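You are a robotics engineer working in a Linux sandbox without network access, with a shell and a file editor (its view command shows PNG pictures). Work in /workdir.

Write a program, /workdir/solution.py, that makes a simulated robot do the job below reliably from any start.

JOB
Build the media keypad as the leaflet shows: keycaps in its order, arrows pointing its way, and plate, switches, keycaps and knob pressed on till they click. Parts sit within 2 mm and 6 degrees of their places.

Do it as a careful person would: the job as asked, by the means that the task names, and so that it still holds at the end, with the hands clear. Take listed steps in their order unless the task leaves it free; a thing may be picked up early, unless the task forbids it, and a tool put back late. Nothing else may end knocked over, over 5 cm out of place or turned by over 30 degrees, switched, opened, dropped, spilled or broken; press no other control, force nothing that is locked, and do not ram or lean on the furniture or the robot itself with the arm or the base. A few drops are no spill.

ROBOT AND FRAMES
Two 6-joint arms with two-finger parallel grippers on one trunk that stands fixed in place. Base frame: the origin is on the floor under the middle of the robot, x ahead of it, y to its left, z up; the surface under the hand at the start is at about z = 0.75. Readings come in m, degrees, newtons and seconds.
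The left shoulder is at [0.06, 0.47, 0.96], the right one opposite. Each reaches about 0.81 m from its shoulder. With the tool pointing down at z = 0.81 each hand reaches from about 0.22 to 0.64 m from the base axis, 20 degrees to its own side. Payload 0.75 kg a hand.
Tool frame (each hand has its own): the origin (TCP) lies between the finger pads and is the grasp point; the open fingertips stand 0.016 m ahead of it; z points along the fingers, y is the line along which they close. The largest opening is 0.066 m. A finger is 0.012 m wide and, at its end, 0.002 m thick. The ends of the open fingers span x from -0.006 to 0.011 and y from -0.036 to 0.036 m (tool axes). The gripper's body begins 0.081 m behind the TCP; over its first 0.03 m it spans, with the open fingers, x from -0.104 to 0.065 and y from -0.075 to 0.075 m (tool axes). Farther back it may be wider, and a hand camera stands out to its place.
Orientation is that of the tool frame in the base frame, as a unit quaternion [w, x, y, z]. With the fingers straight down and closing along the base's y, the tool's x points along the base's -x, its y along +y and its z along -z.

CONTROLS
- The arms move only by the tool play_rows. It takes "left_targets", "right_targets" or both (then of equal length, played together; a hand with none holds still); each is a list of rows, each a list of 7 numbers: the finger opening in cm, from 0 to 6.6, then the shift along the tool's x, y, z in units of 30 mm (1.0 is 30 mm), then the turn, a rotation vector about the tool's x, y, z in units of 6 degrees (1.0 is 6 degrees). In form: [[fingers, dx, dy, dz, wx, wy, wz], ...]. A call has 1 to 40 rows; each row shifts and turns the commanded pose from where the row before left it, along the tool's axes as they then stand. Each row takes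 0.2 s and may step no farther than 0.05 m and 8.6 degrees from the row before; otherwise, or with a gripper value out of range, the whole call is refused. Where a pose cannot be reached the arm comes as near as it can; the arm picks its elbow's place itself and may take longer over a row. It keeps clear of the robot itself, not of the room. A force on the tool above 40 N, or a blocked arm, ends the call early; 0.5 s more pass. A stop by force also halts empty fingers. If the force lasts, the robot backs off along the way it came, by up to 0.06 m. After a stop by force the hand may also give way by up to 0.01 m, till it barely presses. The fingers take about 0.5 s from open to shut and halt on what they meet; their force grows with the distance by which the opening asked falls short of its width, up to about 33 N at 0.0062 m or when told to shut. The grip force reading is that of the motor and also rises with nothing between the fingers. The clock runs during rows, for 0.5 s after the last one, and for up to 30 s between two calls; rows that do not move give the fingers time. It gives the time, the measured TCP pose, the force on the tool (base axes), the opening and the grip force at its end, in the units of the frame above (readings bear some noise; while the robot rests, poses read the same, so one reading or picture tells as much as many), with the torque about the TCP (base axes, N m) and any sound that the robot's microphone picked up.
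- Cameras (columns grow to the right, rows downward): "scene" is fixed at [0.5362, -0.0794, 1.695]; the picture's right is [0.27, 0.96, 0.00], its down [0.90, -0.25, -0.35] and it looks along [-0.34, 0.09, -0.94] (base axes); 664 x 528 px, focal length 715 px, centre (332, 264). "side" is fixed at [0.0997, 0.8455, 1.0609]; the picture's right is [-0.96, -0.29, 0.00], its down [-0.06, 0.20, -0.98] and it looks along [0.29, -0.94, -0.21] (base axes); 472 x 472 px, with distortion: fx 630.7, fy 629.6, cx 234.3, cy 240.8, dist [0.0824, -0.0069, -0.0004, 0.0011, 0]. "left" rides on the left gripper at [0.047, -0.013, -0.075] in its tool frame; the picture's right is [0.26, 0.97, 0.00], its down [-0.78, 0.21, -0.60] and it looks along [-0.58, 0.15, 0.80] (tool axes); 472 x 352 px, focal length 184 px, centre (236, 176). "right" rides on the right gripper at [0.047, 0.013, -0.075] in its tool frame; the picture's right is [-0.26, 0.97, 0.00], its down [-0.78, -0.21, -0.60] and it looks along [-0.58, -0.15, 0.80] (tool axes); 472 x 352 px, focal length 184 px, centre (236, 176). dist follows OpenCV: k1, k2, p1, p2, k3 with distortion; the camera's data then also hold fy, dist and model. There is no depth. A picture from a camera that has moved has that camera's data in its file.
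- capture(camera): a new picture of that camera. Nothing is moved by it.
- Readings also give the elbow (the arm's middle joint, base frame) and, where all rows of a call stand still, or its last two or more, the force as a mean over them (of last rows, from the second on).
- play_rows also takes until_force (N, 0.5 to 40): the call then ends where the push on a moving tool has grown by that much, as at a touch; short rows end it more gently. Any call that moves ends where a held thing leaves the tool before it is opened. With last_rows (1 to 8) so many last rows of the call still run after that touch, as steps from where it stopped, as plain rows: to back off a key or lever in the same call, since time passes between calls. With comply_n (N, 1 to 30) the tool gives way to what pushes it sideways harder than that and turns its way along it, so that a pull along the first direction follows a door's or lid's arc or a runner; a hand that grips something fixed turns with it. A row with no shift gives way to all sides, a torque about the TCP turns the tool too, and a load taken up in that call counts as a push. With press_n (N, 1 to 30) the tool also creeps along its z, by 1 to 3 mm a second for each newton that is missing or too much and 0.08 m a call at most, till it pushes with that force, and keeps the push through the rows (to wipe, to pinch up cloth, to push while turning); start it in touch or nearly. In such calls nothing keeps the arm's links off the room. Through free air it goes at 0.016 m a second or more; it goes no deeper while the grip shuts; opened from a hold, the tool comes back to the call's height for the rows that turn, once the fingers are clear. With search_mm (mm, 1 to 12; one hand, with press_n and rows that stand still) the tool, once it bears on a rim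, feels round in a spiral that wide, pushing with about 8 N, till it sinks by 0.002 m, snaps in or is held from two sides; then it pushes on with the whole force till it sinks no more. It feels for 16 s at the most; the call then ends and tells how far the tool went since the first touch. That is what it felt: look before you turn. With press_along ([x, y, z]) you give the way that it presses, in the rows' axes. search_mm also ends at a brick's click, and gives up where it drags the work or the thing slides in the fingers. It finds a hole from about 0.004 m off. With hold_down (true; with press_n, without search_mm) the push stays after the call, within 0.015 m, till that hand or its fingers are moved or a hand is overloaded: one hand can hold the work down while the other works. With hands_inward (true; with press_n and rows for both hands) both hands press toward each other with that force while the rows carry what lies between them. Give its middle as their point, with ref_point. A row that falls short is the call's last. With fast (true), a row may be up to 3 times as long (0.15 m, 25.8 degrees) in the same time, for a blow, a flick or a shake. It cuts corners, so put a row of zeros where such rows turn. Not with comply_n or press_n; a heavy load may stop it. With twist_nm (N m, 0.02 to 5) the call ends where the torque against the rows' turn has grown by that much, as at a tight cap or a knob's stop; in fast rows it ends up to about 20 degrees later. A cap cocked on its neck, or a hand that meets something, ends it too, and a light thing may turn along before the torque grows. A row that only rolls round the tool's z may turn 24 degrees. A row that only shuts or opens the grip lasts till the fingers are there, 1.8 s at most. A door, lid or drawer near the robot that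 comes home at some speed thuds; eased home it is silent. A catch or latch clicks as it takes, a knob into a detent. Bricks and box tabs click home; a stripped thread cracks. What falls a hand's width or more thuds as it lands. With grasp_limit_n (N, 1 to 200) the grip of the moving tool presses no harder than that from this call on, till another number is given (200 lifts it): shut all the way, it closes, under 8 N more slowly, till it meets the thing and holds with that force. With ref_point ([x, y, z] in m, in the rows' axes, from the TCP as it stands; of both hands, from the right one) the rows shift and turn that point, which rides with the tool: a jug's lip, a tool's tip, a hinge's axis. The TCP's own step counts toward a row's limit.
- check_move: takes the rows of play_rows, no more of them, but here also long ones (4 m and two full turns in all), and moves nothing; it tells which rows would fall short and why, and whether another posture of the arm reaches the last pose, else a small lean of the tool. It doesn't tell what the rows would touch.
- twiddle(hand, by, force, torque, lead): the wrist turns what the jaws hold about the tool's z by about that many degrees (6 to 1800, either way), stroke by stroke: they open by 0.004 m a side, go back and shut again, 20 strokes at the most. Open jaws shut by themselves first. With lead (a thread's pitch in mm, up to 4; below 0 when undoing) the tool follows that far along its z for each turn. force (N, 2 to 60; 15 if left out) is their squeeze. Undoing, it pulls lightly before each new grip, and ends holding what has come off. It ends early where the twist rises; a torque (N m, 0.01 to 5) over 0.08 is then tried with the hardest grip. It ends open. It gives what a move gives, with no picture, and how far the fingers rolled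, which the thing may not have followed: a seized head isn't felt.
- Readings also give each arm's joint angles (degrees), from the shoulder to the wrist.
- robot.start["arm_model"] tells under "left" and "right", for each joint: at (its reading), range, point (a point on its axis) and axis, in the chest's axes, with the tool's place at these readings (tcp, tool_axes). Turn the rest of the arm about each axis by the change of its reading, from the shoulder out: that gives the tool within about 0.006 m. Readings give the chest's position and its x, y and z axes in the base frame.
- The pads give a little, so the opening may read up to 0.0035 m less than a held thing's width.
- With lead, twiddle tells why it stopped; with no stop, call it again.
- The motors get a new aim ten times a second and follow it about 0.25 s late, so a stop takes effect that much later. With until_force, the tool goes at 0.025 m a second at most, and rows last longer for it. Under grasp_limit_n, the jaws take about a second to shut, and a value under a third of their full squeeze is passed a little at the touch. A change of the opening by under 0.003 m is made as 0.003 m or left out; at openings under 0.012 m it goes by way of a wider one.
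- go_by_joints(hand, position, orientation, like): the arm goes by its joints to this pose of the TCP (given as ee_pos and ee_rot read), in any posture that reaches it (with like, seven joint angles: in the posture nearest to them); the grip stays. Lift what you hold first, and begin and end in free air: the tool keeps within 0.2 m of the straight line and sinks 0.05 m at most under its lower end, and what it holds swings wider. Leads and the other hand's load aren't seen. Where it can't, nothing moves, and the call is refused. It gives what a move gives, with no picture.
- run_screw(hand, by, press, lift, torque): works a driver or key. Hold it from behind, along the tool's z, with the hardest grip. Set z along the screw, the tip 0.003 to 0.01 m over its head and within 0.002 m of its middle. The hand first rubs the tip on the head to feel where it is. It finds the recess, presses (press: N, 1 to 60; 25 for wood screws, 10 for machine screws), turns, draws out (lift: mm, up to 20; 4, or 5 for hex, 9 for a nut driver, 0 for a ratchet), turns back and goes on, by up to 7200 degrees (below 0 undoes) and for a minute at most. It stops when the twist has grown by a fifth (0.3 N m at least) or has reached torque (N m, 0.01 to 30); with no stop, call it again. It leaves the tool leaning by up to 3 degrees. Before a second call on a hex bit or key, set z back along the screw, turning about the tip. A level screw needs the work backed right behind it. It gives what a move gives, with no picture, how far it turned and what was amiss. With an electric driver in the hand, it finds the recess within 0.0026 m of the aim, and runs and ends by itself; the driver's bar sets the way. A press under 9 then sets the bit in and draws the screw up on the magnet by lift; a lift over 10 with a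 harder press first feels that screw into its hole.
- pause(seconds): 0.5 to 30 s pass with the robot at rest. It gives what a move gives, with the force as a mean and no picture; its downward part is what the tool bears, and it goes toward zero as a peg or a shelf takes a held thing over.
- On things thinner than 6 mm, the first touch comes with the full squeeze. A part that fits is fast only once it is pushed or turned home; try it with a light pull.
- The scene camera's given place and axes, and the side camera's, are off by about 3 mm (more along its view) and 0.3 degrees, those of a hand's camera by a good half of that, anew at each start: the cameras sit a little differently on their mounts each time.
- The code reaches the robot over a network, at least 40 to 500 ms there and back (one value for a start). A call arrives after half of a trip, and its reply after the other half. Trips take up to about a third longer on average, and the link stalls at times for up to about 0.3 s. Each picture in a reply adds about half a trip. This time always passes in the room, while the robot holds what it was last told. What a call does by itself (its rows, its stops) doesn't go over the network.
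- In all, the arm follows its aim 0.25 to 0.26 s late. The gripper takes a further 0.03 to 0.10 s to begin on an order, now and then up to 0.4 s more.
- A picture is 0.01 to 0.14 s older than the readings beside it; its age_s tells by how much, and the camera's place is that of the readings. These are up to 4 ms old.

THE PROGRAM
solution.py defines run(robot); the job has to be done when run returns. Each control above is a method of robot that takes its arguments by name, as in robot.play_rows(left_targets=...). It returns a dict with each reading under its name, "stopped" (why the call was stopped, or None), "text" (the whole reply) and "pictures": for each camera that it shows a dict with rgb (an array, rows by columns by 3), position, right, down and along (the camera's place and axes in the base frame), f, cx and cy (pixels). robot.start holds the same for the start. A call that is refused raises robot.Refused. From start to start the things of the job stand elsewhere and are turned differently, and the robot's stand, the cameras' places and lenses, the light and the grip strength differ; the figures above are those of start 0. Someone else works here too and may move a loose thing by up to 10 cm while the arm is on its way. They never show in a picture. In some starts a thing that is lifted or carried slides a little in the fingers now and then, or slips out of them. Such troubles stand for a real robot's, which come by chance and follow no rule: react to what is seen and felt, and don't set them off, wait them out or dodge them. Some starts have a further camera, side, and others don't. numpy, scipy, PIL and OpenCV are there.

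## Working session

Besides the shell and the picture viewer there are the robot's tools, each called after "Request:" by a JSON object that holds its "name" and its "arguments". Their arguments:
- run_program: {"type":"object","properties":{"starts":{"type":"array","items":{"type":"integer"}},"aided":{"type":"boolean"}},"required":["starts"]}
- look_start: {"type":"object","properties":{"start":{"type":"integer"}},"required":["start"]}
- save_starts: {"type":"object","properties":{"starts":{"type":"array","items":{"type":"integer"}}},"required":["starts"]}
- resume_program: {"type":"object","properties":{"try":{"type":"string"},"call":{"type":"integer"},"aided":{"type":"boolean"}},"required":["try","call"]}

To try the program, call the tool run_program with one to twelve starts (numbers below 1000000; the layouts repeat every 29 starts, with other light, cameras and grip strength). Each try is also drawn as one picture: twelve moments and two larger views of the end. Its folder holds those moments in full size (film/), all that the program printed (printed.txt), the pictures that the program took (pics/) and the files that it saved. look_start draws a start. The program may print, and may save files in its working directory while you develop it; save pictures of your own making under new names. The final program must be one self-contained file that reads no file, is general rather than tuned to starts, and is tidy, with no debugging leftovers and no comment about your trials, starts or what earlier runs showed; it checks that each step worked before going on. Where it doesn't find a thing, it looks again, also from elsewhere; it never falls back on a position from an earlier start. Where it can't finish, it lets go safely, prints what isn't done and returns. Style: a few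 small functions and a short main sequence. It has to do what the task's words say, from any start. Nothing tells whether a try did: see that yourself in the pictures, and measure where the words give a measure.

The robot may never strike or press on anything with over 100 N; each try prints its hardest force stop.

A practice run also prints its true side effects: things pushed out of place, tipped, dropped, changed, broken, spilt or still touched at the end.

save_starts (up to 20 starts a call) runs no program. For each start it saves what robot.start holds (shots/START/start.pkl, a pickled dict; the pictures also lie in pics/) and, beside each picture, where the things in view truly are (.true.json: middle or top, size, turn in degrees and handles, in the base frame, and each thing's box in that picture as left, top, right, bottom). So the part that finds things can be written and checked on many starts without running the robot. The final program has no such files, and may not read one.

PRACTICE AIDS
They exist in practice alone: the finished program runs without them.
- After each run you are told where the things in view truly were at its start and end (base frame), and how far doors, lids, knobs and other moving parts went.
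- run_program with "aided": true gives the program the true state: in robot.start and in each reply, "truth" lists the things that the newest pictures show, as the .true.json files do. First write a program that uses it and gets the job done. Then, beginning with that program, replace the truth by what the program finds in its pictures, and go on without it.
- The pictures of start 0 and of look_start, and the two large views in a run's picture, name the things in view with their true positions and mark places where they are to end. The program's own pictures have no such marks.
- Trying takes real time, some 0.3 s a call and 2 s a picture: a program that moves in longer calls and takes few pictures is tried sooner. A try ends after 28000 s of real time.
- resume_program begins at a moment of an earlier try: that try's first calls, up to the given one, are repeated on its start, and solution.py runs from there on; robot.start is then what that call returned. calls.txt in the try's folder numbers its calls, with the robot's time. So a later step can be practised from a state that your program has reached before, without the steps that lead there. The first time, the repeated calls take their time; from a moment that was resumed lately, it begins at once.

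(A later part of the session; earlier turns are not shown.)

View /workdir/tmp/a.png

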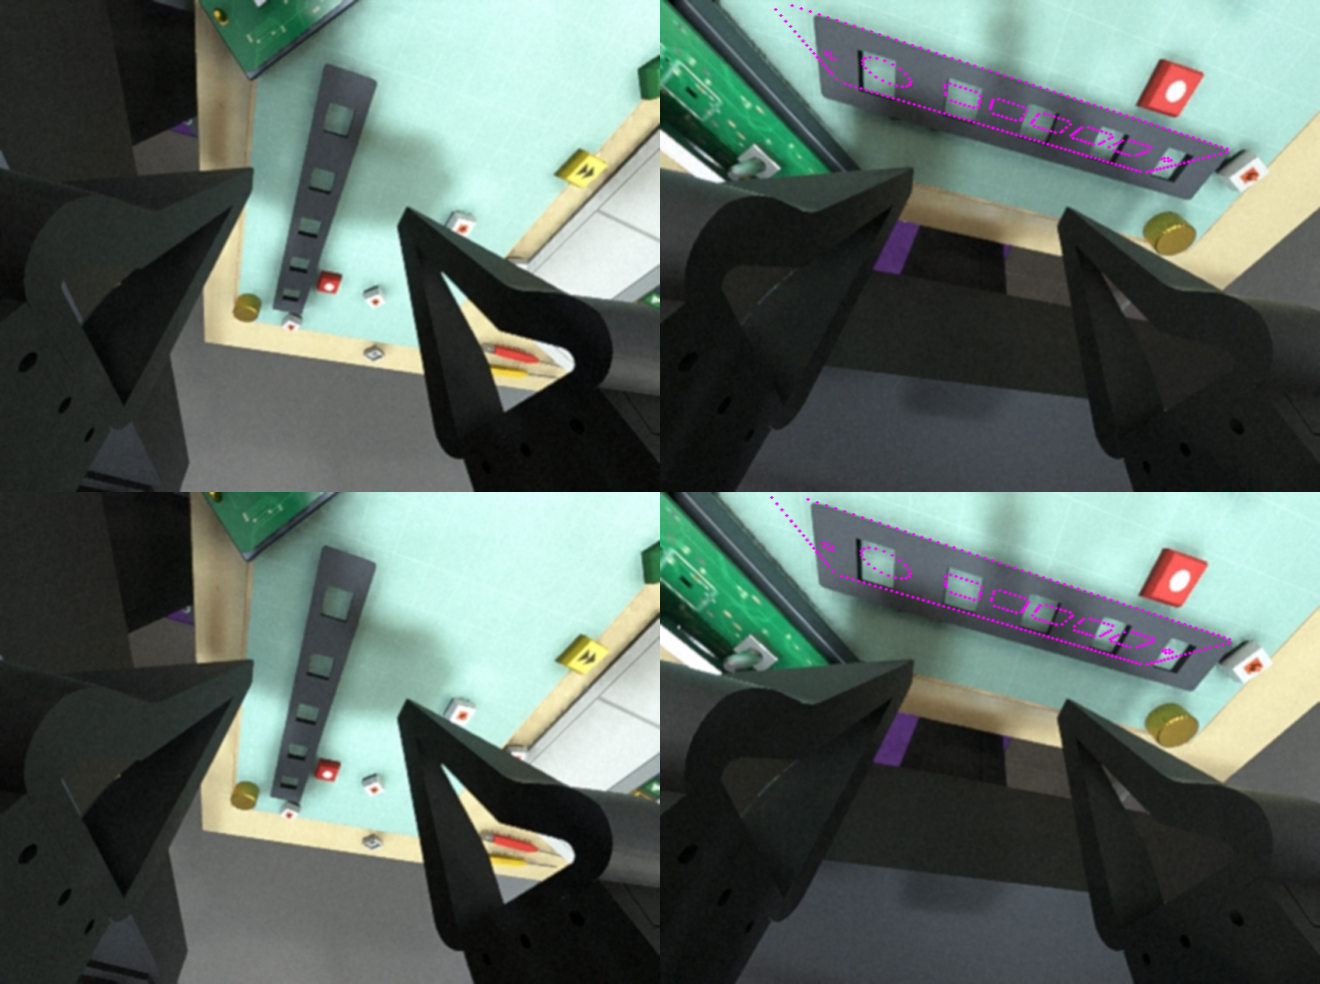

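```bash
cd /workdir; wc -l src/*; cat src/i_bench.py
```

```text
  130 src/a_base.py
  173 src/b_shapes.py
  131 src/c_view.py
  188 src/d_arm.py
   70 src/e_room.py
   84 src/f_bench.py
   34 src/g_cal.py
  152 src/h_parts.py
  180 src/i_bench.py
  132 src/j_plan.py
  165 src/k_handle.py
  378 src/l_build.py
 1817 total
# ---------------------------------------------------------------- what lies where

@dataclass(eq=False)
class Big:
    """One of the long parts. Its frame lies in the middle of its underside."""
    name: str
    edges: np.ndarray
    blocks: list            # outlines and their heights
    width: float
    hold: float             # the height of the fingertips on it
    height: float           # at which it lies over the mat at first
    handle: tuple = None    # x, width and hold of a bit by which it can be lifted from above, however it lies
    pose: np.ndarray = None
    home: np.ndarray = None
    lost: bool = False      # whether it may no longer lie at its pose

    @property
    def corners(self):
        return at_height(along_outline(oblong(160, self.width), 8), 0)

    def paint_in(self, view, board):
        """How likely each pixel shows the part's colour."""
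        find_paints(view, board)
        green = view.shares[..., PAINTS.index("green")]
        return green if self.edges is CIRCUIT_EDGES else view.cover - green

    def painted(self, view, paint, pose):
        inside = at_height(along_outline(oblong(150, 36), 5), np.median(self.edges[:, 2]) / MM)
        return sample(paint, view.project(carry(pose, inside))).mean()

    def on_stands(self):
        return (self.home is not None and gap(self.pose[:3, 3], self.home[:3, 3]) < 20 * MM
                and abs(carry(inv(self.home) @ self.pose, self.corners)[:, 2]).max() < 4 * MM)

    def lies_at(self, places):
        ends = at_height(oblong(146, 24), 0)
        return np.linalg.norm(carry(places, ends) - carry(self.pose, ends), axis=-1).max(-1).min() < 3.7 * MM


@dataclass(eq=False)
class Thing:
    """A loose small part; its kind and pose are known once it has been looked at closely."""
    point: np.ndarray
    paints: np.ndarray
    kind: Kind = None
    pose: np.ndarray = None

    def block(self):
        if self.pose is None:
            return shift(self.point), disc(21), 9
        corners = carry(self.pose, self.kind.corners) / MM
        return np.eye(4), cv2.convexHull(corners[:, :2].astype(np.float32))[:, 0], corners[:, 2].max()


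class Bench:
    """The robot's two arms, and what it knows of the things before it."""

    def __init__(self, robot):
        self.robot = robot
        self.arms = self.left, self.right = Arm(robot, "left"), Arm(robot, "right")
        self.plate = Big("plate", PLATE_EDGES, [(oblong(160, 46), 5)], 46, 0.3, 8, (69.7, 20.3, 1))
        self.circuit = Big("circuit board", CIRCUIT_EDGES, [(oblong(154, 40), 1.6), (disc(16, KNOB_X), 20)], 40, -3.5, 8,
                           (KNOB_X, 12, 2.6))
        self.keypad = Big("case", CASE_EDGES, [(oblong(160, 46), 14), (oblong(66, 34), 19), (oblong(150, 4), 25)], 46, 4, 0)
        self.big, self.loose = [self.plate, self.circuit, self.keypad], []
        self.wary, self.tips = False, 0     # whether a part may have fallen on the keypad, and how often that was tilted

    def relief(self, without=None, fixed_only=False):
        blocks = [(self.board, oblong(590, 210), 0), (self.board, RACK, 6.2),
                  (np.eye(4), oblong(354, 2000), 850),                          # the robot's stand
                  (self.leaflet, oblong(1200, 300, 0, 178), 25),                # tools beside the leaflet
                  (self.leaflet, oblong(320, 300, -460, -60), 40)]              # the dish
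        blocks += [(self.board, stand, 8) for stand in STANDS]
        blocks += [(part.pose, *block) for part in self.big if part is not without for block in part.blocks]
        blocks += [thing.block() for thing in self.loose if thing is not without and not fixed_only]
        return Relief(self.board, self.leaflet, blocks)

    def over_rack(self, point):
        return bool((abs(carry(inv(self.board), point)[:2] / MM - RACK.mean(0)) < np.ptp(RACK, axis=0) / 2 + 3).all())

    def sort_out(self, view):
        """Keeps the paints over the bare mat or table, bright ones over the dark rack, and those that stand out from the floor."""
        pixels = np.stack(np.meshgrid(*[np.arange(size) + 0.5 for size in view.open.shape[::-1]]), -1)
        x, y, _ = np.moveaxis(carry(inv(self.leaflet), view.hits(pixels, TABLE_Z)) / MM, -1, 0)
        fixed, behind = self.relief(fixed_only=True), np.zeros(x.shape)
        for level in MAT_Z + np.array([2, 6, 12, 18, 24, 31, 38]) * MM:
            points = view.hits(pixels, level)
            top = fixed.tops(points, [2])[0]
            behind = np.maximum(behind, (top - MAT_Z) * (top > level) * (points[..., 0] > 0.185))
        low = (x > -295) & (x < 385) & (y > -300) & (y < np.where(abs(x) < 216, -1, 25)) & (behind < 7 * MM)
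        bare, past_edge = low & (behind == 0), np.maximum(x - 358, -267 - y)
        find_paints(view, self.board)
        floor = ((past_edge > 0) * view.open)[..., None]
        usual = cv2.blur(view.shares * floor, (61, 61)) / (cv2.blur(floor, (61, 61))[..., None] + 1e-6)
        view.shares = np.maximum(view.shares - floor * usual, 0)
        view.shares[..., :-1] *= low[..., None]
        view.shares[~bare, -3:-1] = view.shares[~bare, -3:-1] ** 3 * [1, 0]
        cover = np.where(bare & (past_edge < 0), view.cover, view.shares[..., :-1].sum(2) * (past_edge < 4))
        view.cover = np.clip(2.5 * cover - 1.25, 0, 1)
        return view

    def note_loose(self, view, near=None, steepest=42 * DEG):
        """Brings the list of loose parts up to date with this view. Around `near` it adds none that may be mere glare."""
        steep = lambda point: unit(view.pose[:3, 3] - point)[2] > np.cos(steepest)
        patch = np.mgrid[-4:5:2, -4:5:2, 0:1].reshape(3, -1).T * MM
        self.sort_out(view)
        self.loose = [thing for thing in self.loose
                      if not (steep(thing.point) and paints_at(view, thing.point + patch)[-1] > 0.9)]
        frame = self.board @ shift([20 * MM, 0, 5 * MM])
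        cover, grid = top_view(view, view.cover, frame, (0.36, 0.17), 1.5 * MM)
        cover = cv2.GaussianBlur(cover, (0, 0), 3)
        cover -= np.maximum(*[cv2.morphologyEx(cover, cv2.MORPH_OPEN, np.ones(line)) for line in ((1, 41), (41, 1))])
        for peak in sorted(peaks(cover, 4, 0.23), key=lambda peak: -cover[peak]):
            point = carry(frame, [*grid[peak], 0])
            paints = paints_at(view, point + patch)
            point = view.hits(view.project(point), floor_under(self.board, point) + 6 * MM)
            wanted = near is None or gap(point, near) < 50 * MM and paints[PAINTS.index("white")] < 0.8 * paints[:-1].sum()
            if wanted and steep(point) and all(gap(point, thing.point) > 13 * MM for thing in self.loose):
                self.loose.append(Thing(point, paints))
        return view

    def spot_big(self, view, part):
        """The two likeliest poses of a long part in a picture from afar; a lost one may lean."""
        paint = part.paint_in(view, self.board)
        homes = [other.home for other in self.big if other is not part and other.pose is not None and not other.lost and other.on_stands()]

        def worth(fit):
            pose, quality = fit
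            own = part.home is not None and gap(pose[:3, 3], part.home[:3, 3]) < 12 * MM
            taken = any(gap(pose[:3, 3], home[:3, 3]) < 40 * MM for home in homes)
            outside = max(0, off_board(self.board, pose[:3, 3]) + 15) / 100
            return quality + 0.3 * part.painted(view, paint, pose) + 0.15 * own - 0.3 * taken - 0.15 * self.over_rack(pose[:3, 3]) - outside

        rolls, give = ((-40, -22, 0, 22, 40), 5) if part.lost else ((0,), 0.1)
        guesses = [guess for roll in rolls for guess in spot_long_part(view, paint, self.board, part.edges, part.height, roll * DEG)]
        fits = [refine([view], part.edges, guess, (2, 2, 0.1, give, give, 1.5), (3, 2, 1.5)) for guess in guesses]
        best, *others = [pose for pose, _ in sorted(fits, key=worth, reverse=True)]
        return best, max(others, key=lambda pose: gap(pose[:3, 3], best[:3, 3]) > 15 * MM or abs(pose[:3, 0] @ best[:3, 0]) < 0.95)

    def scene(self):
        return View(self.robot.capture(camera="scene")["pictures"]["scene"])

    def park(self, *arms):
        for arm in arms:
            drawn_in, parked = parking(arm)
            if not np.allclose(arm.joints, parked, atol=4 * DEG):
                travel(arm, arm.true_pose(drawn_in), self.relief())
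                arm.swing(parked)

    def use(self, arm):
        """Takes the other arm out of this one's way, and this one back from its side."""
        self.park(self.left if arm is self.right else self.right)
        drawn_in, parked = parking(arm)
        if np.allclose(arm.joints, parked, atol=4 * DEG):
            arm.swing(drawn_in)
        return arm

    def survey(self):
        self.park(*self.arms)
        self.loose = []
        return self.note_loose(self.scene(), steepest=70 * DEG)

    def get_ready(self):
        """Finds the board and the things on it, and calibrates both arms against them."""
        for arm in self.arms:
            for joints in parking(arm):
                arm.swing(joints)
        view = self.scene()
        self.board, quality = find_board(view)
        if quality < 0.25:
            raise Trouble("the project board is not to be seen")
        self.leaflet = find_leaflet(view, self.board)
        self.plate.home, self.circuit.home = self.board @ shift(np.array([[-195, -45, 8], [-195, 45, 8]]) * MM)
        for part in self.big:
            part.pose, _ = self.spot_big(view, part)
        self.note_loose(view, steepest=70 * DEG)
        for arm in (self.right, self.left):
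            calibrate(self.use(arm), self.board, [(part.edges, part.pose) for part in self.big])
```

```bash
cd /workdir; cat src/l_build.py
```

```text
# ---------------------------------------------------------------- moving the long parts

CIRCUIT_SEAT, PLATE_SEAT, PLATE_REST, PIN_TOP = 19.2, 20.6, 21.5, 25
KEY_TWINS = shift(KEY_X[:, None, None] * MM * X) @ HALF_TURNS @ shift(-KEY_X[2] * MM * X)     # moves that lay key on key
ASIDE = np.array([(0, 0)] * 5 + [(size * x, size * y) for size in (0.8, 1.6) for x, y in ((1, 0), (-1, 0), (0, 1), (0, -1))]) * MM


def lower(arm, goal, entry):
    """Lowers the held part, which meets its counterpart `entry` mm above the goal; gives how many mm above it stays."""
    arm.settle(raised(goal, entry + 2.5), -Z)
    for height in np.linspace(entry - 2, -1, 2 if entry < 8 else 4):
        arm.slide(raised(goal, height), 1.5 * MM)
        above = (arm.pose - goal)[2, 3] / MM
        if above > height + 5:
            break
    return above


def look_along(bench, part, tool, height):
    """A picture of the whole length of a long part, with the hand turned as `tool` is if that can be."""
    arm, level = bench.use(bench.left), flat(*carry(part.pose, np.median(part.edges[:, 2]) * Z), yaw_of(part.pose))
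    offsets, faults = np.array([[-38, 25], [-18, 40], [2, 10]]), np.array([[0, 8], [4, 10], [8, 16]])     # along it and across
    poses = np.array([level @ QUARTER_TURNS[i] @ gripping(height, x=x[i % 2]) for x in offsets for i in range(4)])
    arm.grip, relief = 62 * MM, bench.relief()
    costs = effort(arm, poses, relief, arm.grip) - 20 * poses[:, :3, 0] @ tool[:3, 0] + np.tile(faults, 2).ravel()
    if costs.min() == np.inf:
        raise Trouble(f"the left hand cannot get over the {part.name}")
    travel(arm, poses[np.argmin(costs)], relief)
    return arm.look()


def measure_big(bench, part, tool):
    view = look_along(bench, part, tool, 30)
    (pose, quality), (_, reversed_quality) = [locate(view, part.edges, guess, (3, 3, 1, 0.3, 0.6, 1)) for guess in part.pose @ HALF_TURNS]
    if quality < max(0.3, reversed_quality - 0.08):
        part.lost = True
        raise Trouble(f"the {part.name} is no longer where it was")
    part.pose = pose


def fit_leaning(bench, part, guess, eye):
    """Looks closely at a part whose height and tilt a view from afar left open; gives how well it fits, and its pose."""
    part.pose, ray = guess, eye - guess[:3, 3]
    view = look_along(bench, part, guess, 50)
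    height, roll, pitch = np.mgrid[-5:26:5, -15:16:15, -12:13:4].reshape(3, -1)
    guesses = shift(np.outer(height, ray / ray[2] * MM)) @ guess @ turn(np.c_[roll, pitch, 0 * roll] * DEG) @ HALF_TURNS[:, None]
    for _ in range(2):
        fits = [refine([view], part.edges, each, (2, 2, 2, 5, 2, 1.5)) for each in guesses.reshape(-1, 4, 4)]
        pose, quality = max(fits, key=lambda fit: fit[1])
        guesses = pose @ KEY_TWINS
    return quality + 0.3 * part.painted(view, part.paint_in(view, bench.board), pose), pose


def find_big(bench, part):
    """Finds a long part that fell or was moved: roughly from afar, then with the hand camera."""
    fits = [(0, part.pose)]
    for view in overviews(bench, [bench.left]):
        for guess in bench.spot_big(view, part):
            with suppress(Trouble):
                fits.append(fit_leaning(bench, part, guess, view.pose[:3, 3]))
            score, part.pose = max(fits, key=lambda fit: fit[0])
            if score > 0.8 - 0.05 * len(fits):
                part.lost = False
                return
    raise Trouble(f"the {part.name} is not to be found")


def measure_held_big(arm):
    """Brings the pose of the held long part up to date; it may have swung about the fingertips."""
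    arm.check_hold()
    view, fits = arm.look(), []
    for swing in (0, -6, 6, -12, 12, -18, 18, -25, 25):
        guess = arm.pose @ shift(FINGERTIP) @ about(Y, swing * DEG) @ shift(-FINGERTIP) @ arm.held
        pose, quality = locate(view, arm.part.edges, guess, (2.5, 1, 1.5, 1, 2, 1))
        fits.append((quality - 0.05 * bool(swing), pose))
        if quality > 0.45:
            break
    arm.held = inv(arm.pose) @ max(fits, key=lambda fit: fit[0])[1]


def lay_down(bench, part, place, entry=6):
    """Lays the held long part on the place, trying again a little aside where it catches."""
    arm = bench.left
    travel(arm, raised(place @ inv(arm.held), 25), bench.relief(without=part))
    for aside in ASIDE:
        arm.slide(raised(place @ inv(arm.held), entry + 7))
        measure_held_big(arm)
        goal = place @ shift([*aside, 0]) @ inv(arm.held)
        if lower(arm, goal, entry) < entry / 2 + 0.5:
            break
    arm.release()
    part.pose, part.lost = place, False
    arm.slide(backed(goal, 35))


def choose_big_grasp(bench, part, places, by_handle, off_middle):
    """The least cost of taking a long part to one of the places; that place's number; the grasp, its width and middle."""
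    arm, steps = bench.left, np.arange(-2, 3)
    x, width, hold = part.handle if by_handle else (0, part.width, part.hold)
    if by_handle:
        grasps = shift(x * MM * X) @ QUARTER_TURNS[1::2] @ gripping(hold, 10 * steps[:, None] * DEG)
    else:
        grasps = HALF_TURNS @ shift(15 * steps[:, None, None] * MM * X) @ gripping(hold)
    grasps = grasps.reshape(-1, 4, 4)
    costs = effort(arm, raised(part.pose @ grasps, 5), bench.relief(without=part), (width + 12) * MM).clip(0, 99)
    costs += strain(arm, part.pose @ grasps) + (np.repeat(steps, 2) - off_middle * np.sign(-grasps[:, 0, 0])) ** 2
    costs = costs + strain(arm, places[:, None] @ grasps)
    place, grasp = np.unravel_index(np.argmin(costs), costs.shape)
    return costs.min(), place, grasps[grasp], width, np.array([x, 0, hold + 2]) * MM


def take_big(bench, part, places, base=None, by_handle=(False,), off_middle=0):
    """Lifts a long part for the handiest of these places, which lie on the part `base` if one is given; gives that place."""
    arm, frame = bench.left, lambda: base.pose if base else np.eye(4)
    options = [choose_big_grasp(bench, part, frame() @ places, way, off_middle) for way in by_handle]
    cost, number, grasp, width, middle = min(options, key=lambda option: option[0])
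    place = places[number]
    if cost == np.inf:
        part.lost = True
        raise Trouble(f"the left hand cannot get at the {part.name}")
    if base:
        measure_big(bench, base, base.pose @ place @ grasp)
    measure_big(bench, part, part.pose @ grasp)
    arm.grip, goal = (width + 12) * MM, part.pose @ grasp
    arm.shunned.append(goal)
    travel(arm, backed(goal, APPROACH), bench.relief())
    arm.slide(backed(goal, 16))
    arm.settle(backed(goal, 10), goal[:3, 2], MM)
    arm.slide(goal, 3 * MM)
    part.lost = True
    arm.take(part, part.pose, width, middle)
    arm.slide(raised(arm.pose, 40))
    return frame() @ place


def too_far(bench, poses):
    """By how many mm the keypad at these poses would lie beyond where the left hand works well."""
    return np.maximum(gap(carry(poses, at_height(oblong(110, 1), 0)), bench.left.shoulder).max(-1) / MM - 520, 0)


def handy_places(bench):
    """A clear place for the keypad within good reach, either way round, and as near as may be to where it is."""
    pose = bench.keypad.pose
    x, y, yaw = np.mgrid[-200:100:8, -70:71:8, 0:180:15].reshape(3, -1)
    places = np.vstack([[flat(*pose[:2, 3], MAT_Z, yaw_of(pose))], bench.board @ shift(np.c_[x, y, 0 * x] * MM) @ about(Z, yaw * DEG)])
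    body = carry(places, at_height(np.vstack([along_outline(oblong(160, y), 8) for y in (1, 24, 46)]), 1))
    room = bench.relief(without=bench.keypad).room(body)
    costs = too_far(bench, places) / 5 + 16 * np.exp(-room / 3) + gap(places[:, :3, 3], pose[:3, 3]) / (50 * MM)
    costs[1:] += 999 * ((room < 2) | (off_board(bench.board, body).max(1) > 0))[1:]
    return places[np.argmin(costs)] @ HALF_TURNS


def draw_keypad_near(bench):
    keypad = bench.keypad
    if too_far(bench, keypad.pose) > 40:
        places = handy_places(bench)
        if too_far(bench, places[0]) < too_far(bench, keypad.pose) - 10:
            lay_down(bench, keypad, take_big(bench, keypad, places))


def tip_off(bench, off_middle):
    """Tilts the keypad to both sides, low over the mat, so that whatever lies loose on it slides off."""
    arm, keypad = bench.left, bench.keypad
    place = take_big(bench, keypad, handy_places(bench), off_middle=off_middle)
    relief = bench.relief(without=keypad)
    x, y, height, yaw = np.mgrid[-200:201:25, -20:21:20, 70:101:15, 0:360:30].reshape(4, -1)
    spots = carry(bench.board, np.c_[x, y, height] * MM)
    apart = gap(spots[:, None], carry(place, keypad.corners)).min(1) / MM
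    for side in (-1, 1):
        points = np.vstack([hand_points(arm.width), carry(arm.held, keypad.corners)])
        poses = pointing_down(spots, yaw * DEG) @ about(X, side * np.array([[0], [25], [50], [70]]) * DEG)
        q = arm.joints_for(poses)
        able = ((q > LOWEST + np.array([0, 0, 32, 0, 30, 0]) * DEG) & (q < HIGHEST) & (abs(q - q[0]) < 2)).all((0, 2))
        able[able] = (relief.room(carry(raised(poses[1:, able], -12), points)) >= 3).all(0)
        best = np.argmax(999 * able + np.minimum(apart, 110) - height - abs(x) / 5 - abs(y) / 2)
        if able[best]:
            travel(arm, poses[0, best], relief)
            arm.play(arm.aim_for(q[[1, 2, 3, 3, 3, 3, 3, 3, 2, 1, 0], best]))
            measure_held_big(arm)
    lay_down(bench, keypad, place)
    bench.survey()


def back_on_stands(bench, part):
    if not part.on_stands():
        by_handle = (True, False) if part.hold > 0 else (True,)       # a thin part's sides give no hold on the mat
        lay_down(bench, part, take_big(bench, part, part.home @ HALF_TURNS, by_handle=by_handle))


def put_on_pins(bench, part, base, places, entry):
    """Takes the part from its stands and lays it over the case's pins, at one of these places on the base."""
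    place = take_big(bench, part, places, base)
    lay_down(bench, part, place, entry)
    measure_big(bench, part, bench.left.pose)
    if not part.lies_at(place):
        raise Trouble(f"the {part.name} does not lie on its pins")


# ---------------------------------------------------------------- building the keypad

def push_till_click(arm, most, clicks):
    """Pushes down with up to about `most` newtons till more than `clicks` were heard; gives the lowest z of the tool."""
    rest, levels = arm.joints, [arm.pose[2, 3]]
    with suppress(Stopped):
        for force in range(14, most + 1, 6):
            if arm.clicks == clicks and np.ptp(levels) < 7 * MM:
                arm.push(rest, force, 3)
                levels.append(arm.pose[2, 3])
    arm.push(rest, 0)
    return min(levels)


def press_on(arm, top, width):
    """Presses this spot home with the fingertips this far apart; tells whether it clicked or else is firm at its height."""
    poses, clicks = top @ HALF_TURNS @ gripping(0), arm.clicks
    goal = poses[np.argmin(abs(arm.joints_for(poses) - arm.joints).max(1))]
    arm.slide(raised(goal, 14))
    arm.set_grip(width * MM)
    arm.settle(raised(goal, 7), -Z)
    arm.slide(goal, 2 * MM)
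    lowest = push_till_click(arm, 56, clicks)
    arm.slide(raised(goal, 20))
    return arm.clicks > clicks or -2 * MM < goal[2, 3] - lowest < 3 * MM


def lifted(edges, height, x=0):
    return edges + np.pad([x * MM, 0, height * MM], (0, 13))


def fit_circuit_board(bench):
    back_on_stands(bench, bench.circuit)
    draw_keypad_near(bench)
    put_on_pins(bench, bench.circuit, bench.keypad, raised(HALF_TURNS, CIRCUIT_SEAT), PIN_TOP - CIRCUIT_SEAT)


def fit_plate(bench):
    arm, (plate, circuit, keypad) = bench.left, bench.big
    if not arm.clicks:
        back_on_stands(bench, plate)
        measure_big(bench, circuit, arm.pose)
        if not circuit.lies_at(raised(keypad.pose @ HALF_TURNS, CIRCUIT_SEAT)):
            fit_circuit_board(bench)
        put_on_pins(bench, plate, circuit, raised(HALF_TURNS[:1], PLATE_REST - CIRCUIT_SEAT), PIN_TOP - PLATE_REST)
        if not press_on(arm, raised(circuit.pose, PLATE_SEAT + 5 - CIRCUIT_SEAT), 28):
            raise Trouble("the plate did not click")
    keypad.name, keypad.pose, keypad.edges = "keypad", raised(plate.pose, -PLATE_REST), lifted(PLATE_EDGES, PLATE_SEAT)
    keypad.blocks += [(oblong(160, 46), PLATE_SEAT + 5), (disc(16, KNOB_X), CIRCUIT_SEAT + 20)]
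    bench.big = [keypad]


def look_at_seat(bench, seat, give):
    """Measures the held part and the keypad in one picture; gives the keypad's pose, whose height may `give` so many mm."""
    arm, keypad = bench.left, bench.keypad
    view = arm.look()
    measure_held(arm, view)
    view.hide(carry(inv(arm.true_mount()) @ arm.held, arm.part.corners))
    pose, quality = locate(view, keypad.edges, keypad.pose, (2, 2, give, 0.4, 0.4, 1), keypad.pose @ seat)
    if quality < 0.25:
        keypad.lost = True
        raise Trouble("the keypad is no longer where it was")
    return pose


def line_up(bench, seat, goal):
    """Holds the part over its seat and looks at both; gives a better goal for the tool."""
    arm = bench.left
    arm.slide(raised(goal, arm.part.entry + 6))
    bench.keypad.pose = look_at_seat(bench, seat, 0.5)
    for tool in seated_tools(bench, seat):
        if tool[:3, 0] @ goal[:3, 0] > 0.8:
            return tool
    raise Trouble(f"the {arm.part.name} has turned in the fingers")


def has_entered(bench, seat, leeway):
    """Whether a picture shows the held part near enough to its seat to be pushed home."""
    arm = bench.left
    x, y, z = (inv(look_at_seat(bench, seat, 2) @ seat) @ arm.pose @ arm.held)[:3, 3] / MM
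    return np.hypot(x, y) + max(z, 0) < arm.part.play + leeway


def insert(bench, seat, goal):
    """Pushes the held part into its seat till it clicks, trying again a little aside where it catches."""
    arm, keypad, kind = bench.left, bench.keypad, bench.left.part
    travel(arm, raised(goal, kind.entry + 20), bench.relief(without=keypad))
    for tried, aside in enumerate(ASIDE):
        goal, clicks = line_up(bench, seat, goal), arm.clicks
        lower(arm, shift(rotate(keypad.pose, np.r_[aside, 0])) @ goal, kind.entry)
        if arm.clicks > clicks or has_entered(bench, seat, tried / 4):
            push_till_click(arm, 32, clicks)
            if arm.clicks > clicks or has_entered(bench, seat, tried / 4 + 0.3):
                break
    else:
        raise Trouble(f"the {kind.name} would not go in")
    arm.release()
    arm.slide(raised(goal, 22))
    if arm.clicks == clicks and not press_on(arm, raised(keypad.pose @ seat, kind.top), kind.width - 10):
        raise Trouble(f"the {kind.name} did not click")


def put_right(bench, kind, seat):
    """Clears the keypad of loose parts. If one has stayed in the seat, presses it home; tells whether one has."""
    arm, keypad = bench.left, bench.keypad
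    bench.tips += 1
    tip_off(bench, np.sign(seat[0, 3]) * (-1) ** bench.tips)
    measure_big(bench, keypad, keypad.pose @ gripping(0))
    return press_on(arm, raised(keypad.pose @ seat, kind.top), kind.width - 10)


def fit_small(bench, kind, x):
    keypad, seat = bench.keypad, shift(np.array([x, 0, kind.seat]) * MM)
    draw_keypad_near(bench)
    try:
        if bench.wary:
            find(bench, kind, sum(KEY_X >= x) if kind is SWITCH else 1)
        bench.wary = False
        insert(bench, seat, fetch(bench, kind, seat))
    except Missing:
        if not put_right(bench, kind, seat):
            raise
    own = lifted(kind.edges, kind.seat, x)
    covered = (abs(keypad.edges[:, :2] / MM - [x, 0]) < kind.width / 2 + 0.5).all(1)
    keypad.edges = np.vstack([keypad.edges[~covered], own[own[:, 2] > (PLATE_SEAT + 5.1) * MM]])
    keypad.blocks.append((oblong(kind.width, x=x), kind.seat + kind.corners[:, 2].max() / MM))


# ---------------------------------------------------------------- the whole job

def free_hands(bench):
    """Lifts both hands clear and puts down what they hold."""
    for arm in bench.arms:
        if arm.part and not arm.holds():
            arm.release()
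        arm.slide(raised(arm.pose, 30))
        if isinstance(arm.part, Big):
            lay_down(bench, arm.part, arm.part.pose)
        elif arm.part:
            set_down(bench, arm)


def recover(bench):
    bench.wary = True
    free_hands(bench)
    for part in bench.big:
        if part.lost:
            find_big(bench, part)
    bench.survey()


def attempt(bench, step, arguments, tries=8):
    """Does the step; after any trouble it frees the hands, looks at everything anew and tries again."""
    for tried in range(1, tries + 1):
        try:
            if tried > 1 and step is not Bench.get_ready:
                recover(bench)
            return step(bench, *arguments)
        except Trouble:
            if tried == tries:
                raise


def run(robot):
    bench = Bench(robot)
    steps = [("finding the parts", Bench.get_ready), ("the circuit board", fit_circuit_board), ("the plate", fit_plate)]
    steps += [(f"switch {number}", fit_small, SWITCH, x) for number, x in enumerate(KEY_X, 1)]
    steps += [(f"the {kind.name}", fit_small, kind, x) for kind, x in zip(KEYCAPS + [KNOB], [*KEY_X, KNOB_X])]
    for done, (_, step, *arguments) in enumerate(steps):
        try:
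            attempt(bench, step, arguments)
        except Trouble as trouble:
            print(f"Stopped, as {trouble}. Not done:", ", ".join(name for name, *_ in steps[done:]))
            if not done:
                return
            with suppress(Trouble):
                free_hands(bench)
            break
    with suppress(Trouble):
        bench.park(*bench.arms)
```

```bash
cd /workdir; cat src/f_bench.py src/e_room.py src/c_view.py
```

```text
# ---------------------------------------------------------------- finding the board and calibrating

def top_view(view, image, frame, half, pixel):
    """The plane z = 0 of `frame` as seen from above, and the frame's x, y of each of its pixels."""
    grid = np.stack(np.meshgrid(*[np.arange(-h, h, pixel) for h in half]), -1)
    pixels = view.project(carry(frame, np.insert(grid, 2, 0, axis=-1).reshape(-1, 3))).reshape(grid.shape)
    return sample(image * view.open, pixels), grid


def find_board(view):
    """The pose of the project board: its x runs to the robot's right, its y away from the robot."""
    found, (red, green, _) = [], np.moveaxis(view.image, -1, 0)
    for yaw in np.arange(-110, -69, 2) * DEG:
        frame = flat(0.4, 0.1, MAT_Z, yaw)
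        mint, grid = top_view(view, np.clip((green - red) / (green + 40), -0.2, 0.2), frame, (0.65, 0.4), 3 * MM)
        pattern = np.pad(np.pad(np.zeros((55, 182), np.float32), 6, constant_values=1), 6, constant_values=-0.9)
        _, best, _, (column, row) = cv2.minMaxLoc(cv2.filter2D(mint, -1, pattern, borderType=cv2.BORDER_CONSTANT))
        found.append((best, frame @ shift([*grid[row, column], 0])))
    guess = max(found, key=lambda item: item[0])[1]
    place = lambda x: [inv(view.pose) @ guess @ flat(x[0], x[1], 0, x[2])]
    x, _ = align([(view, MAT_EDGES)], place, [0.01, 0.01, 2 * DEG], (6, 4, 2))
    x, quality = align([(view, MAT_EDGES), (view, RACK_EDGES)], lambda x: place(x) * 2, [0.01, 0.01, 2 * DEG], (2, 1.5), x)
    return guess @ flat(x[0], x[1], 0, x[2]), quality


def find_leaflet(view, board):
    """The pose of the middle of the leaflet's foot, at the height of the mat."""
    x, y = np.array([(x, 0) for x in range(-200, 201, 5)] + [(x, y) for x in (-210, 210) for y in range(5, 60, 3)]).T
    border = np.c_[x, y * np.sin(LEAFLET_LEAN), y * np.cos(LEAFLET_LEAN) - 11] * MM
    inward = np.where((y > 0)[:, None], -np.sign(x)[:, None] * X, Y) * 2 * MM
    dx, dy, yaw = np.mgrid[-24:25:3, -12:13, -4:4.1:0.5].reshape(3, -1)
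    poses = board @ shift(np.c_[dx, dy + 132, 0 * dx] * MM) @ about(Z, yaw * DEG)
    bluish = np.log((view.image[..., 2] + 5) / (view.image[..., 0] + 5))
    step = sample(bluish, view.project(carry(poses, border + inward))) - sample(bluish, view.project(carry(poses, border - inward)))
    return poses[np.argmax(step.clip(-0.3, 0.3).sum(1) - np.hypot(dx, 3 * dy) / 30)]


def spot_long_part(view, paint, board, edges, height, roll):
    """Poses at which the picture shows something like these edges beside this paint, this high over the mat and so far rolled."""
    level = np.median(edges[:, 2])
    frame, pixel, flat_edges = raised(board, height) @ shift(level * Z), 1.5 * MM, edges[abs(edges[:, 2] - level) < 6 * MM]
    (paint, grid), *tops = [top_view(view, image, frame, (0.39, 0.17), pixel) for image in (paint, *np.moveaxis(view.image, -1, 0))]
    slopes = np.array([np.gradient(np.log(top + 20)) for top, _ in tops])
    lines = ((slopes[:, 1] + 1j * slopes[:, 0]) ** 2).sum(0)
    lines *= np.minimum(0.3 + 2 * cv2.blur(paint, (7, 7)), 1) / (abs(lines) + 0.03)
    lines = [cv2.GaussianBlur(half.copy(), (0, 0), 0.7) for half in (lines.real, lines.imag)]
    sight = (inv(frame) @ view.pose)[:3, 2]
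    flatten = np.array([1, 1j, -(sight[0] + 1j * sight[1]) / min(sight[2], -0.5)])
    spins, scores = about(Z, np.arange(0, 360, 2) * DEG) @ about(X, roll) @ shift(-level * Z), []
    for spin in spins:
        cells = np.round(carry(spin, flat_edges[:, :3]) @ flatten / pixel) + 80 + 80j
        pattern = np.zeros((161, 161), complex)
        np.add.at(pattern, (cells.imag.astype(int), cells.real.astype(int)), -(rotate(spin, flat_edges[:, 3:6]) @ flatten) ** 2)
        scores.append(sum(cv2.filter2D(image, -1, half, borderType=cv2.BORDER_CONSTANT)
                          for image, half in zip(lines, (pattern.real, pattern.imag))))
    best, spin = np.max(scores, 0), np.argmax(scores, 0)
    guesses = [frame @ shift([*grid[peak], 0]) @ spins[spin[peak]] for peak in sorted(peaks(best, 2, 0), key=lambda peak: -best[peak])[:30]]
    return [guess @ half_turn for guess in guesses for half_turn in HALF_TURNS]


def peaks(image, radius, least):
    return list(zip(*np.nonzero((image >= cv2.dilate(image, np.ones((2 * radius + 1,) * 2))) & (image > least))))


def fit_errors(arm, shots, board, marks):
    """Finds the arm's errors from hand-camera pictures of its fingertips, the board and `marks` (edges, rough pose)."""
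    views, joints = [arm.view(*shot) for shot in shots], np.array([q for _, q in shots])
    fingers = View(dict(shots[0][0], rgb=np.percentile([picture["rgb"] for picture, _ in shots], 80, axis=0)))
    marks = [(MAT_EDGES, board), (RACK_EDGES, board)] + marks
    spread = np.r_[ERROR_SPREAD, [0] * 6, [3 * MM, 3 * MM, DEG] * (len(marks) - 2)]
    sights = [(fingers, FINGER_EDGES)] + [(view, edges) for edges, _ in marks for view in views]

    def place(x):
        cameras = inv(arm.true_pose(joints, x[:15]) @ arm.true_mount(x[:15]))
        poses = [pose @ flat(dx, dy, 0, yaw) for (_, pose), (dx, dy, yaw) in zip(marks, x[15:].reshape(-1, 3))]
        return np.concatenate([[inv(arm.true_mount(x[:15]))]] + [cameras @ pose for pose in poses])

    x = np.zeros(len(spread))
    for count, reaches in ((1, (12, 9, 6, 4, 2)), (1 + len(views), (35, 30, 25, 18, 12, 8, 5)),
                           (len(sights), (10, 7, 5, 4, 3, 2, 2, 1.5))):
        x, quality = align(sights[:count], place, spread + 1e-9, reaches, x)
    return x[:15], quality


# ---------------------------------------------------------------- keeping clear of things

MARGINS = np.array([-2, 0, 1, 2, 3, 5, 8, 12])
LEAFLET_LEAN = 27 * DEG


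def along_outline(outline, spacing):
    return np.vstack([np.linspace(a, b, int(np.linalg.norm(b - a) / spacing) + 1, endpoint=False)
                      for a, b in zip(outline, np.roll(outline, -1, 0))])


def hand_points(width):
    """Points all over a hand whose fingers stand `width` apart; those of its body lie a little outside it."""
    layers = []
    for z in (16, 12, 8, 4, 0, -7, -14, -22, -31, -40, -60):
        back, front, thick = [np.interp(z, (-40, -20, 16), sizes) for sizes in ((-22, -14, -1.5), (31, 16, 8.5), (31, 18, 2))]
        layers += [(oblong(front - back, thick, (front + back) / 2, side * (width / MM + thick) / 2), z, 9 - z / 2)
                   for side in (-1, 1)]
    for outline, levels in ((oblong(58, 158), (-77, -102)), (oblong(28, 56, 55), (-66, -92)),
                            (oblong(60, 70, -78), (-91, -138)), (disc(100, corners=12), (-130, -170, -220))):
        layers += [(outline, z, 16) for z in levels]
    return np.vstack([at_height(along_outline(outline, max(spacing, 5)), z) for outline, z, spacing in layers])


class Relief:
    """How high things stand around the board, with their outlines widened by each of MARGINS (mm)."""

    ORIGIN = np.array([450, 600])

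    def __init__(self, board, leaflet, blocks):
        self.to_board = inv(board)
        x, y = np.meshgrid(np.arange(-450, 600) * MM, np.arange(-600, 400) * MM)
        (ax, ay, _, a), (bx, by, _, b) = (inv(leaflet) @ board)[:2]
        behind, beside = bx * x + by * y + b, abs(ax * x + ay * y + a)
        height = (TABLE_Z + (beside < 0.215) * np.clip(behind / np.tan(LEAFLET_LEAN), 0, 0.27)).astype(np.float32)
        for pose, outline, top in blocks:
            cover = np.zeros(height.shape, np.uint8)
            cv2.fillConvexPoly(cover, self.cells(carry(pose, at_height(outline, 0))), 1)
            np.maximum(height, pose[2, 3] + top * MM, out=height, where=cover > 0)
        self.heights = {margin: (cv2.dilate if margin > 0 else cv2.erode)(height, cv2.getStructuringElement(
            cv2.MORPH_ELLIPSE if margin < 5 else cv2.MORPH_RECT, (2 * abs(margin) + 1,) * 2)) for margin in MARGINS}

    def cells(self, points):
        return (carry(self.to_board, points)[..., :2] / MM + self.ORIGIN + 0.5).astype(np.int32)

    def tops(self, points, margins):
        column, row = np.moveaxis(self.cells(points).clip(0, [1049, 999]), -1, 0)
        return [self.heights[margin].take(row * 1050 + column) for margin in margins]

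    def room(self, points):
        """The widest margin that each set of points keeps, or -9 where it runs into something."""
        return np.r_[-9, MARGINS][sum((points[..., 2] > top).all(-1) for top in self.tops(points, MARGINS))]


def travel(arm, goal, relief):
    """Takes the hand and what it holds to the goal, as low as is safe."""
    points, routes = hand_points(arm.grip), []
    if arm.part:
        points = np.vstack([hand_points(arm.width), carry(arm.held, arm.part.corners)])
    for rise, pull in ((0, 0), (15, 0), (35, 0), (35, 40), (70, 20), (70, 90), (120, 60), (120, 150)):
        lifted = [shift(rise * MM * Z + pull * MM * unit(arm.shoulder - pose[:3, 3])) @ pose for pose in (arm.pose, goal)]
        stops = np.clip([arm.joints, *arm.joints_for(np.array(lifted + [goal]))], LOWEST, HIGHEST)
        path = np.vstack([np.linspace(a, b, count) for a, b, count in zip(stops, stops[1:], (5, 30, 5))])
        rooms = [relief.room(carry(arm.true_pose(path), points) - sag * MM * Z) for sag in (2, 12)]
        routes.append((np.sum((12 - np.array(rooms)) ** 2 * [[4], [1]]) + rise + pull, rise, stops))
    _, rise, stops = min(routes, key=lambda route: route[0])
    arm.play(arm.aim_for(stops[1 if rise else 3:]))
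    arm.swing(stops[-1])                # rows add up small errors, and this clears them


# ---------------------------------------------------------------- pictures

def camera_pose(picture):
    axes = np.array([picture["right"], picture["down"], picture["along"]]).T
    return shift(picture["position"]) @ turn(Rotation.from_matrix(axes).as_rotvec())


class View:
    """A picture with its camera's pose; convex bodies in `blockers` (camera frame) hide parts of it."""

    def __init__(self, picture, pose=None, blockers=()):
        self.pose = camera_pose(picture) if pose is None else pose
        self.focal, self.centre = picture["f"], np.array([picture["cx"], picture["cy"]])
        self.image = cv2.GaussianBlur(picture["rgb"].astype(np.float32), (0, 0), 0.6)
        self.open = np.zeros(self.image.shape[:2], np.float32)
        self.open[3:-3, 3:-3] = 1
        for corners in blockers:
            self.hide(corners)

    def hide(self, corners):
        hull = cv2.convexHull(self.pixels(corners).clip(-9000, 9000).astype(np.int32))
        cv2.fillConvexPoly(self.open, hull, 0)
        cv2.polylines(self.open, [hull], True, 0, 3)

    def pixels(self, points):
        return self.centre + self.focal * points[..., :2] / np.maximum(points[..., 2:], 4 * MM)

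    def project(self, points):
        return self.pixels(carry(inv(self.pose), points))

    def hits(self, pixels, z):
        """Where the rays through these pixels meet the level z."""
        rays = rotate(self.pose, np.insert((pixels - self.centre) / self.focal, 2, 1, axis=-1))
        return self.pose[:3, 3] + rays * (z - self.pose[2, 3]) / np.minimum(rays[..., 2:], -0.01)


def sample(image, pixels):
    grid = pixels.reshape(-1, pixels.shape[-2], 2).astype(np.float32) - 0.5
    parts = [cv2.remap(image, grid[i:i + 30000], None, cv2.INTER_LINEAR) for i in range(0, len(grid), 30000)]
    return np.concatenate(parts).reshape(pixels.shape[:-1] + image.shape[2:])


def contrast(change, tints):
    """How strongly a change of colour speaks for an edge; for a tinted edge only the change along its tint counts."""
    return np.where(tints.any(-1), np.maximum((change * tints).sum(-1), 0), np.linalg.norm(change, axis=-1))


def seen_edges(view, edges, placed):
    """The edge points that face the camera and are not hidden, with their pixels, normals and tints."""
    points = carry(placed, edges[:, :3])
    one, other = [(rotate(placed, edges[:, i:i + 3]) * unit(points)).sum(1) < -0.02 for i in (6, 9)]
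    pixels = view.pixels(points)
    along = unit(view.pixels(points + 0.1 * MM * rotate(placed, edges[:, 3:6])) - pixels)
    keep = np.where(edges[:, 12] > 0, one ^ other, one | other) & (sample(view.open, pixels) > 0.99)
    keep = np.flatnonzero(keep)[np.unique(pixels[keep] // 2.5 @ [1, 1000], return_index=True)[1]]
    return edges[keep, :3], pixels[keep], along[keep] @ [[0, 1], [-1, 0]], edges[keep, 13:].astype(np.float32)


def clearness(change, level):
    return np.tanh(5 * change / (level.mean(-1) + 20))


def nearest_edges(view, pixels, normals, tints, reach):
    """How far along each normal the picture has an edge, and how clear (0 to 1) that edge is."""
    steps = np.arange(-reach - 1, reach + 1.01, 0.5)
    line = pixels[:, None] + steps[:, None] * normals[:, None]
    side = 0.7 * (normals @ [[0, 1], [-1, 0]])[:, None]
    profile = (sample(view.image, line + side) + sample(view.image, line - side)) / 2
    slope = contrast(profile[:, 2:] - profile[:, :-2], tints[:, None])
    steps = steps[2:-2]
    before, here, after = slope[:, :-2], slope[:, 1:-1], slope[:, 2:]
    clear = clearness(here, profile[:, 2:-2]) * (here >= np.maximum(before, after))
    clear *= sample(view.open, line[:, 2:-2]) > 0.5
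    best = np.arange(len(pixels)), np.argmax(clear * np.exp(-1.2 * (steps / reach) ** 2), 1)
    bend = np.minimum(before[best] - 2 * here[best] + after[best], -1e-6)
    return steps[best[1]] + np.clip((before[best] - after[best]) / bend, -1, 1) / 4, clear[best] ** 2


def align(sights, place, spread, reaches, start=None):
    """Finds the numbers x (near zero, within about `spread`) that lay model edges on picture edges.

    `sights` lists (view, edges); place(x) gives each one's model-to-camera transform.
    Returns x and the share of the visible edge points that found their edge.
    """
    spread = np.asarray(spread, float)
    x = np.zeros(len(spread)) if start is None else np.array(start)
    for reach in reaches:
        placed = np.array([place(x + step) for step in np.vstack([0 * x, np.diag(spread) * 1e-4])])
        rows = [np.zeros((0, len(x) + 2))]
        for i, (view, edges) in enumerate(sights):
            points, pixels, normals, tints = seen_edges(view, edges, placed[0, i])
            if len(points):
                slopes = ((view.pixels(carry(placed[1:, i], points)) - pixels) * normals).sum(2).T / 1e-4
                rows.append(np.column_stack([slopes, *nearest_edges(view, pixels, normals, tints, reach)]))
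        rows = np.vstack(rows)
        slopes, offsets, clear, change = rows[:, :-2], rows[:, -2], rows[:, -1], 0 * x
        for _ in range(5):
            miss = offsets - slopes @ change
            weighted = slopes.T * clear / (1 + (miss / (0.25 * reach + 0.2)) ** 2) ** 2 / (0.25 * reach + 0.2) ** 2
            change = np.linalg.solve(weighted @ slopes + np.eye(len(x)), weighted @ offsets - x / spread)
        x = x + change * spread
    return x, (clear * np.exp(-(miss / 0.8) ** 2)).sum() / (len(miss) + 10)


def refine(views, edges, guess, spread, reaches=(8, 6, 4, 3, 2, 1.5), frame=None):
    """The pose near `guess` at which the edges fit the pictures; `spread` is in mm and degrees along `frame`."""
    frame = guess if frame is None else frame
    nudged = lambda x: frame @ nudge(x) @ inv(frame) @ guess
    x, quality = align([(view, edges) for view in views], lambda x: [inv(view.pose) @ nudged(x) for view in views],
                       np.multiply(spread, [MM, MM, MM, DEG, DEG, DEG]), reaches)
    return nudged(x), quality


def locate(view, edges, guess, spread, frame=None):
    """Like `refine`, but from several starts along the frame's x and y, so that no edge is taken for its neighbour."""
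    frame = guess if frame is None else frame
    steps = np.stack(np.meshgrid(*[np.arange(-2.5, 2.51, 0.5 / size) * size for size in spread[:2]], [0]), -1)[:, :, 0]
    poses = frame @ shift(steps * MM) @ inv(frame) @ guess
    points, _, normals, tints = seen_edges(view, edges, inv(view.pose) @ guess)
    if len(points) < 10:
        return guess, 0
    pixels = view.project(carry(poses, points))
    one, other = sample(view.image, pixels + 0.8 * normals), sample(view.image, pixels - 0.8 * normals)
    scores = (clearness(contrast(one - other, tints), (one + other) / 2) ** 2).mean(-1).astype(np.float32)
    starts = [poses[peak] for peak in sorted(peaks(scores, 2, 0), key=lambda peak: -scores[peak])[:4]]
    fits = [refine([view], edges, start, spread, (3, 2, 1.5), frame) for start in starts]
    fits.append(refine([view], edges, guess, spread, (6, 4, 3, 2, 1.5), frame))
    way = lambda pose: (inv(frame) @ pose @ inv(guess) @ frame)[:2, 3] / MM / spread[:2]
    return max(fits, key=lambda fit: fit[1] - 0.01 * (way(fit[0]) ** 2).sum())
```

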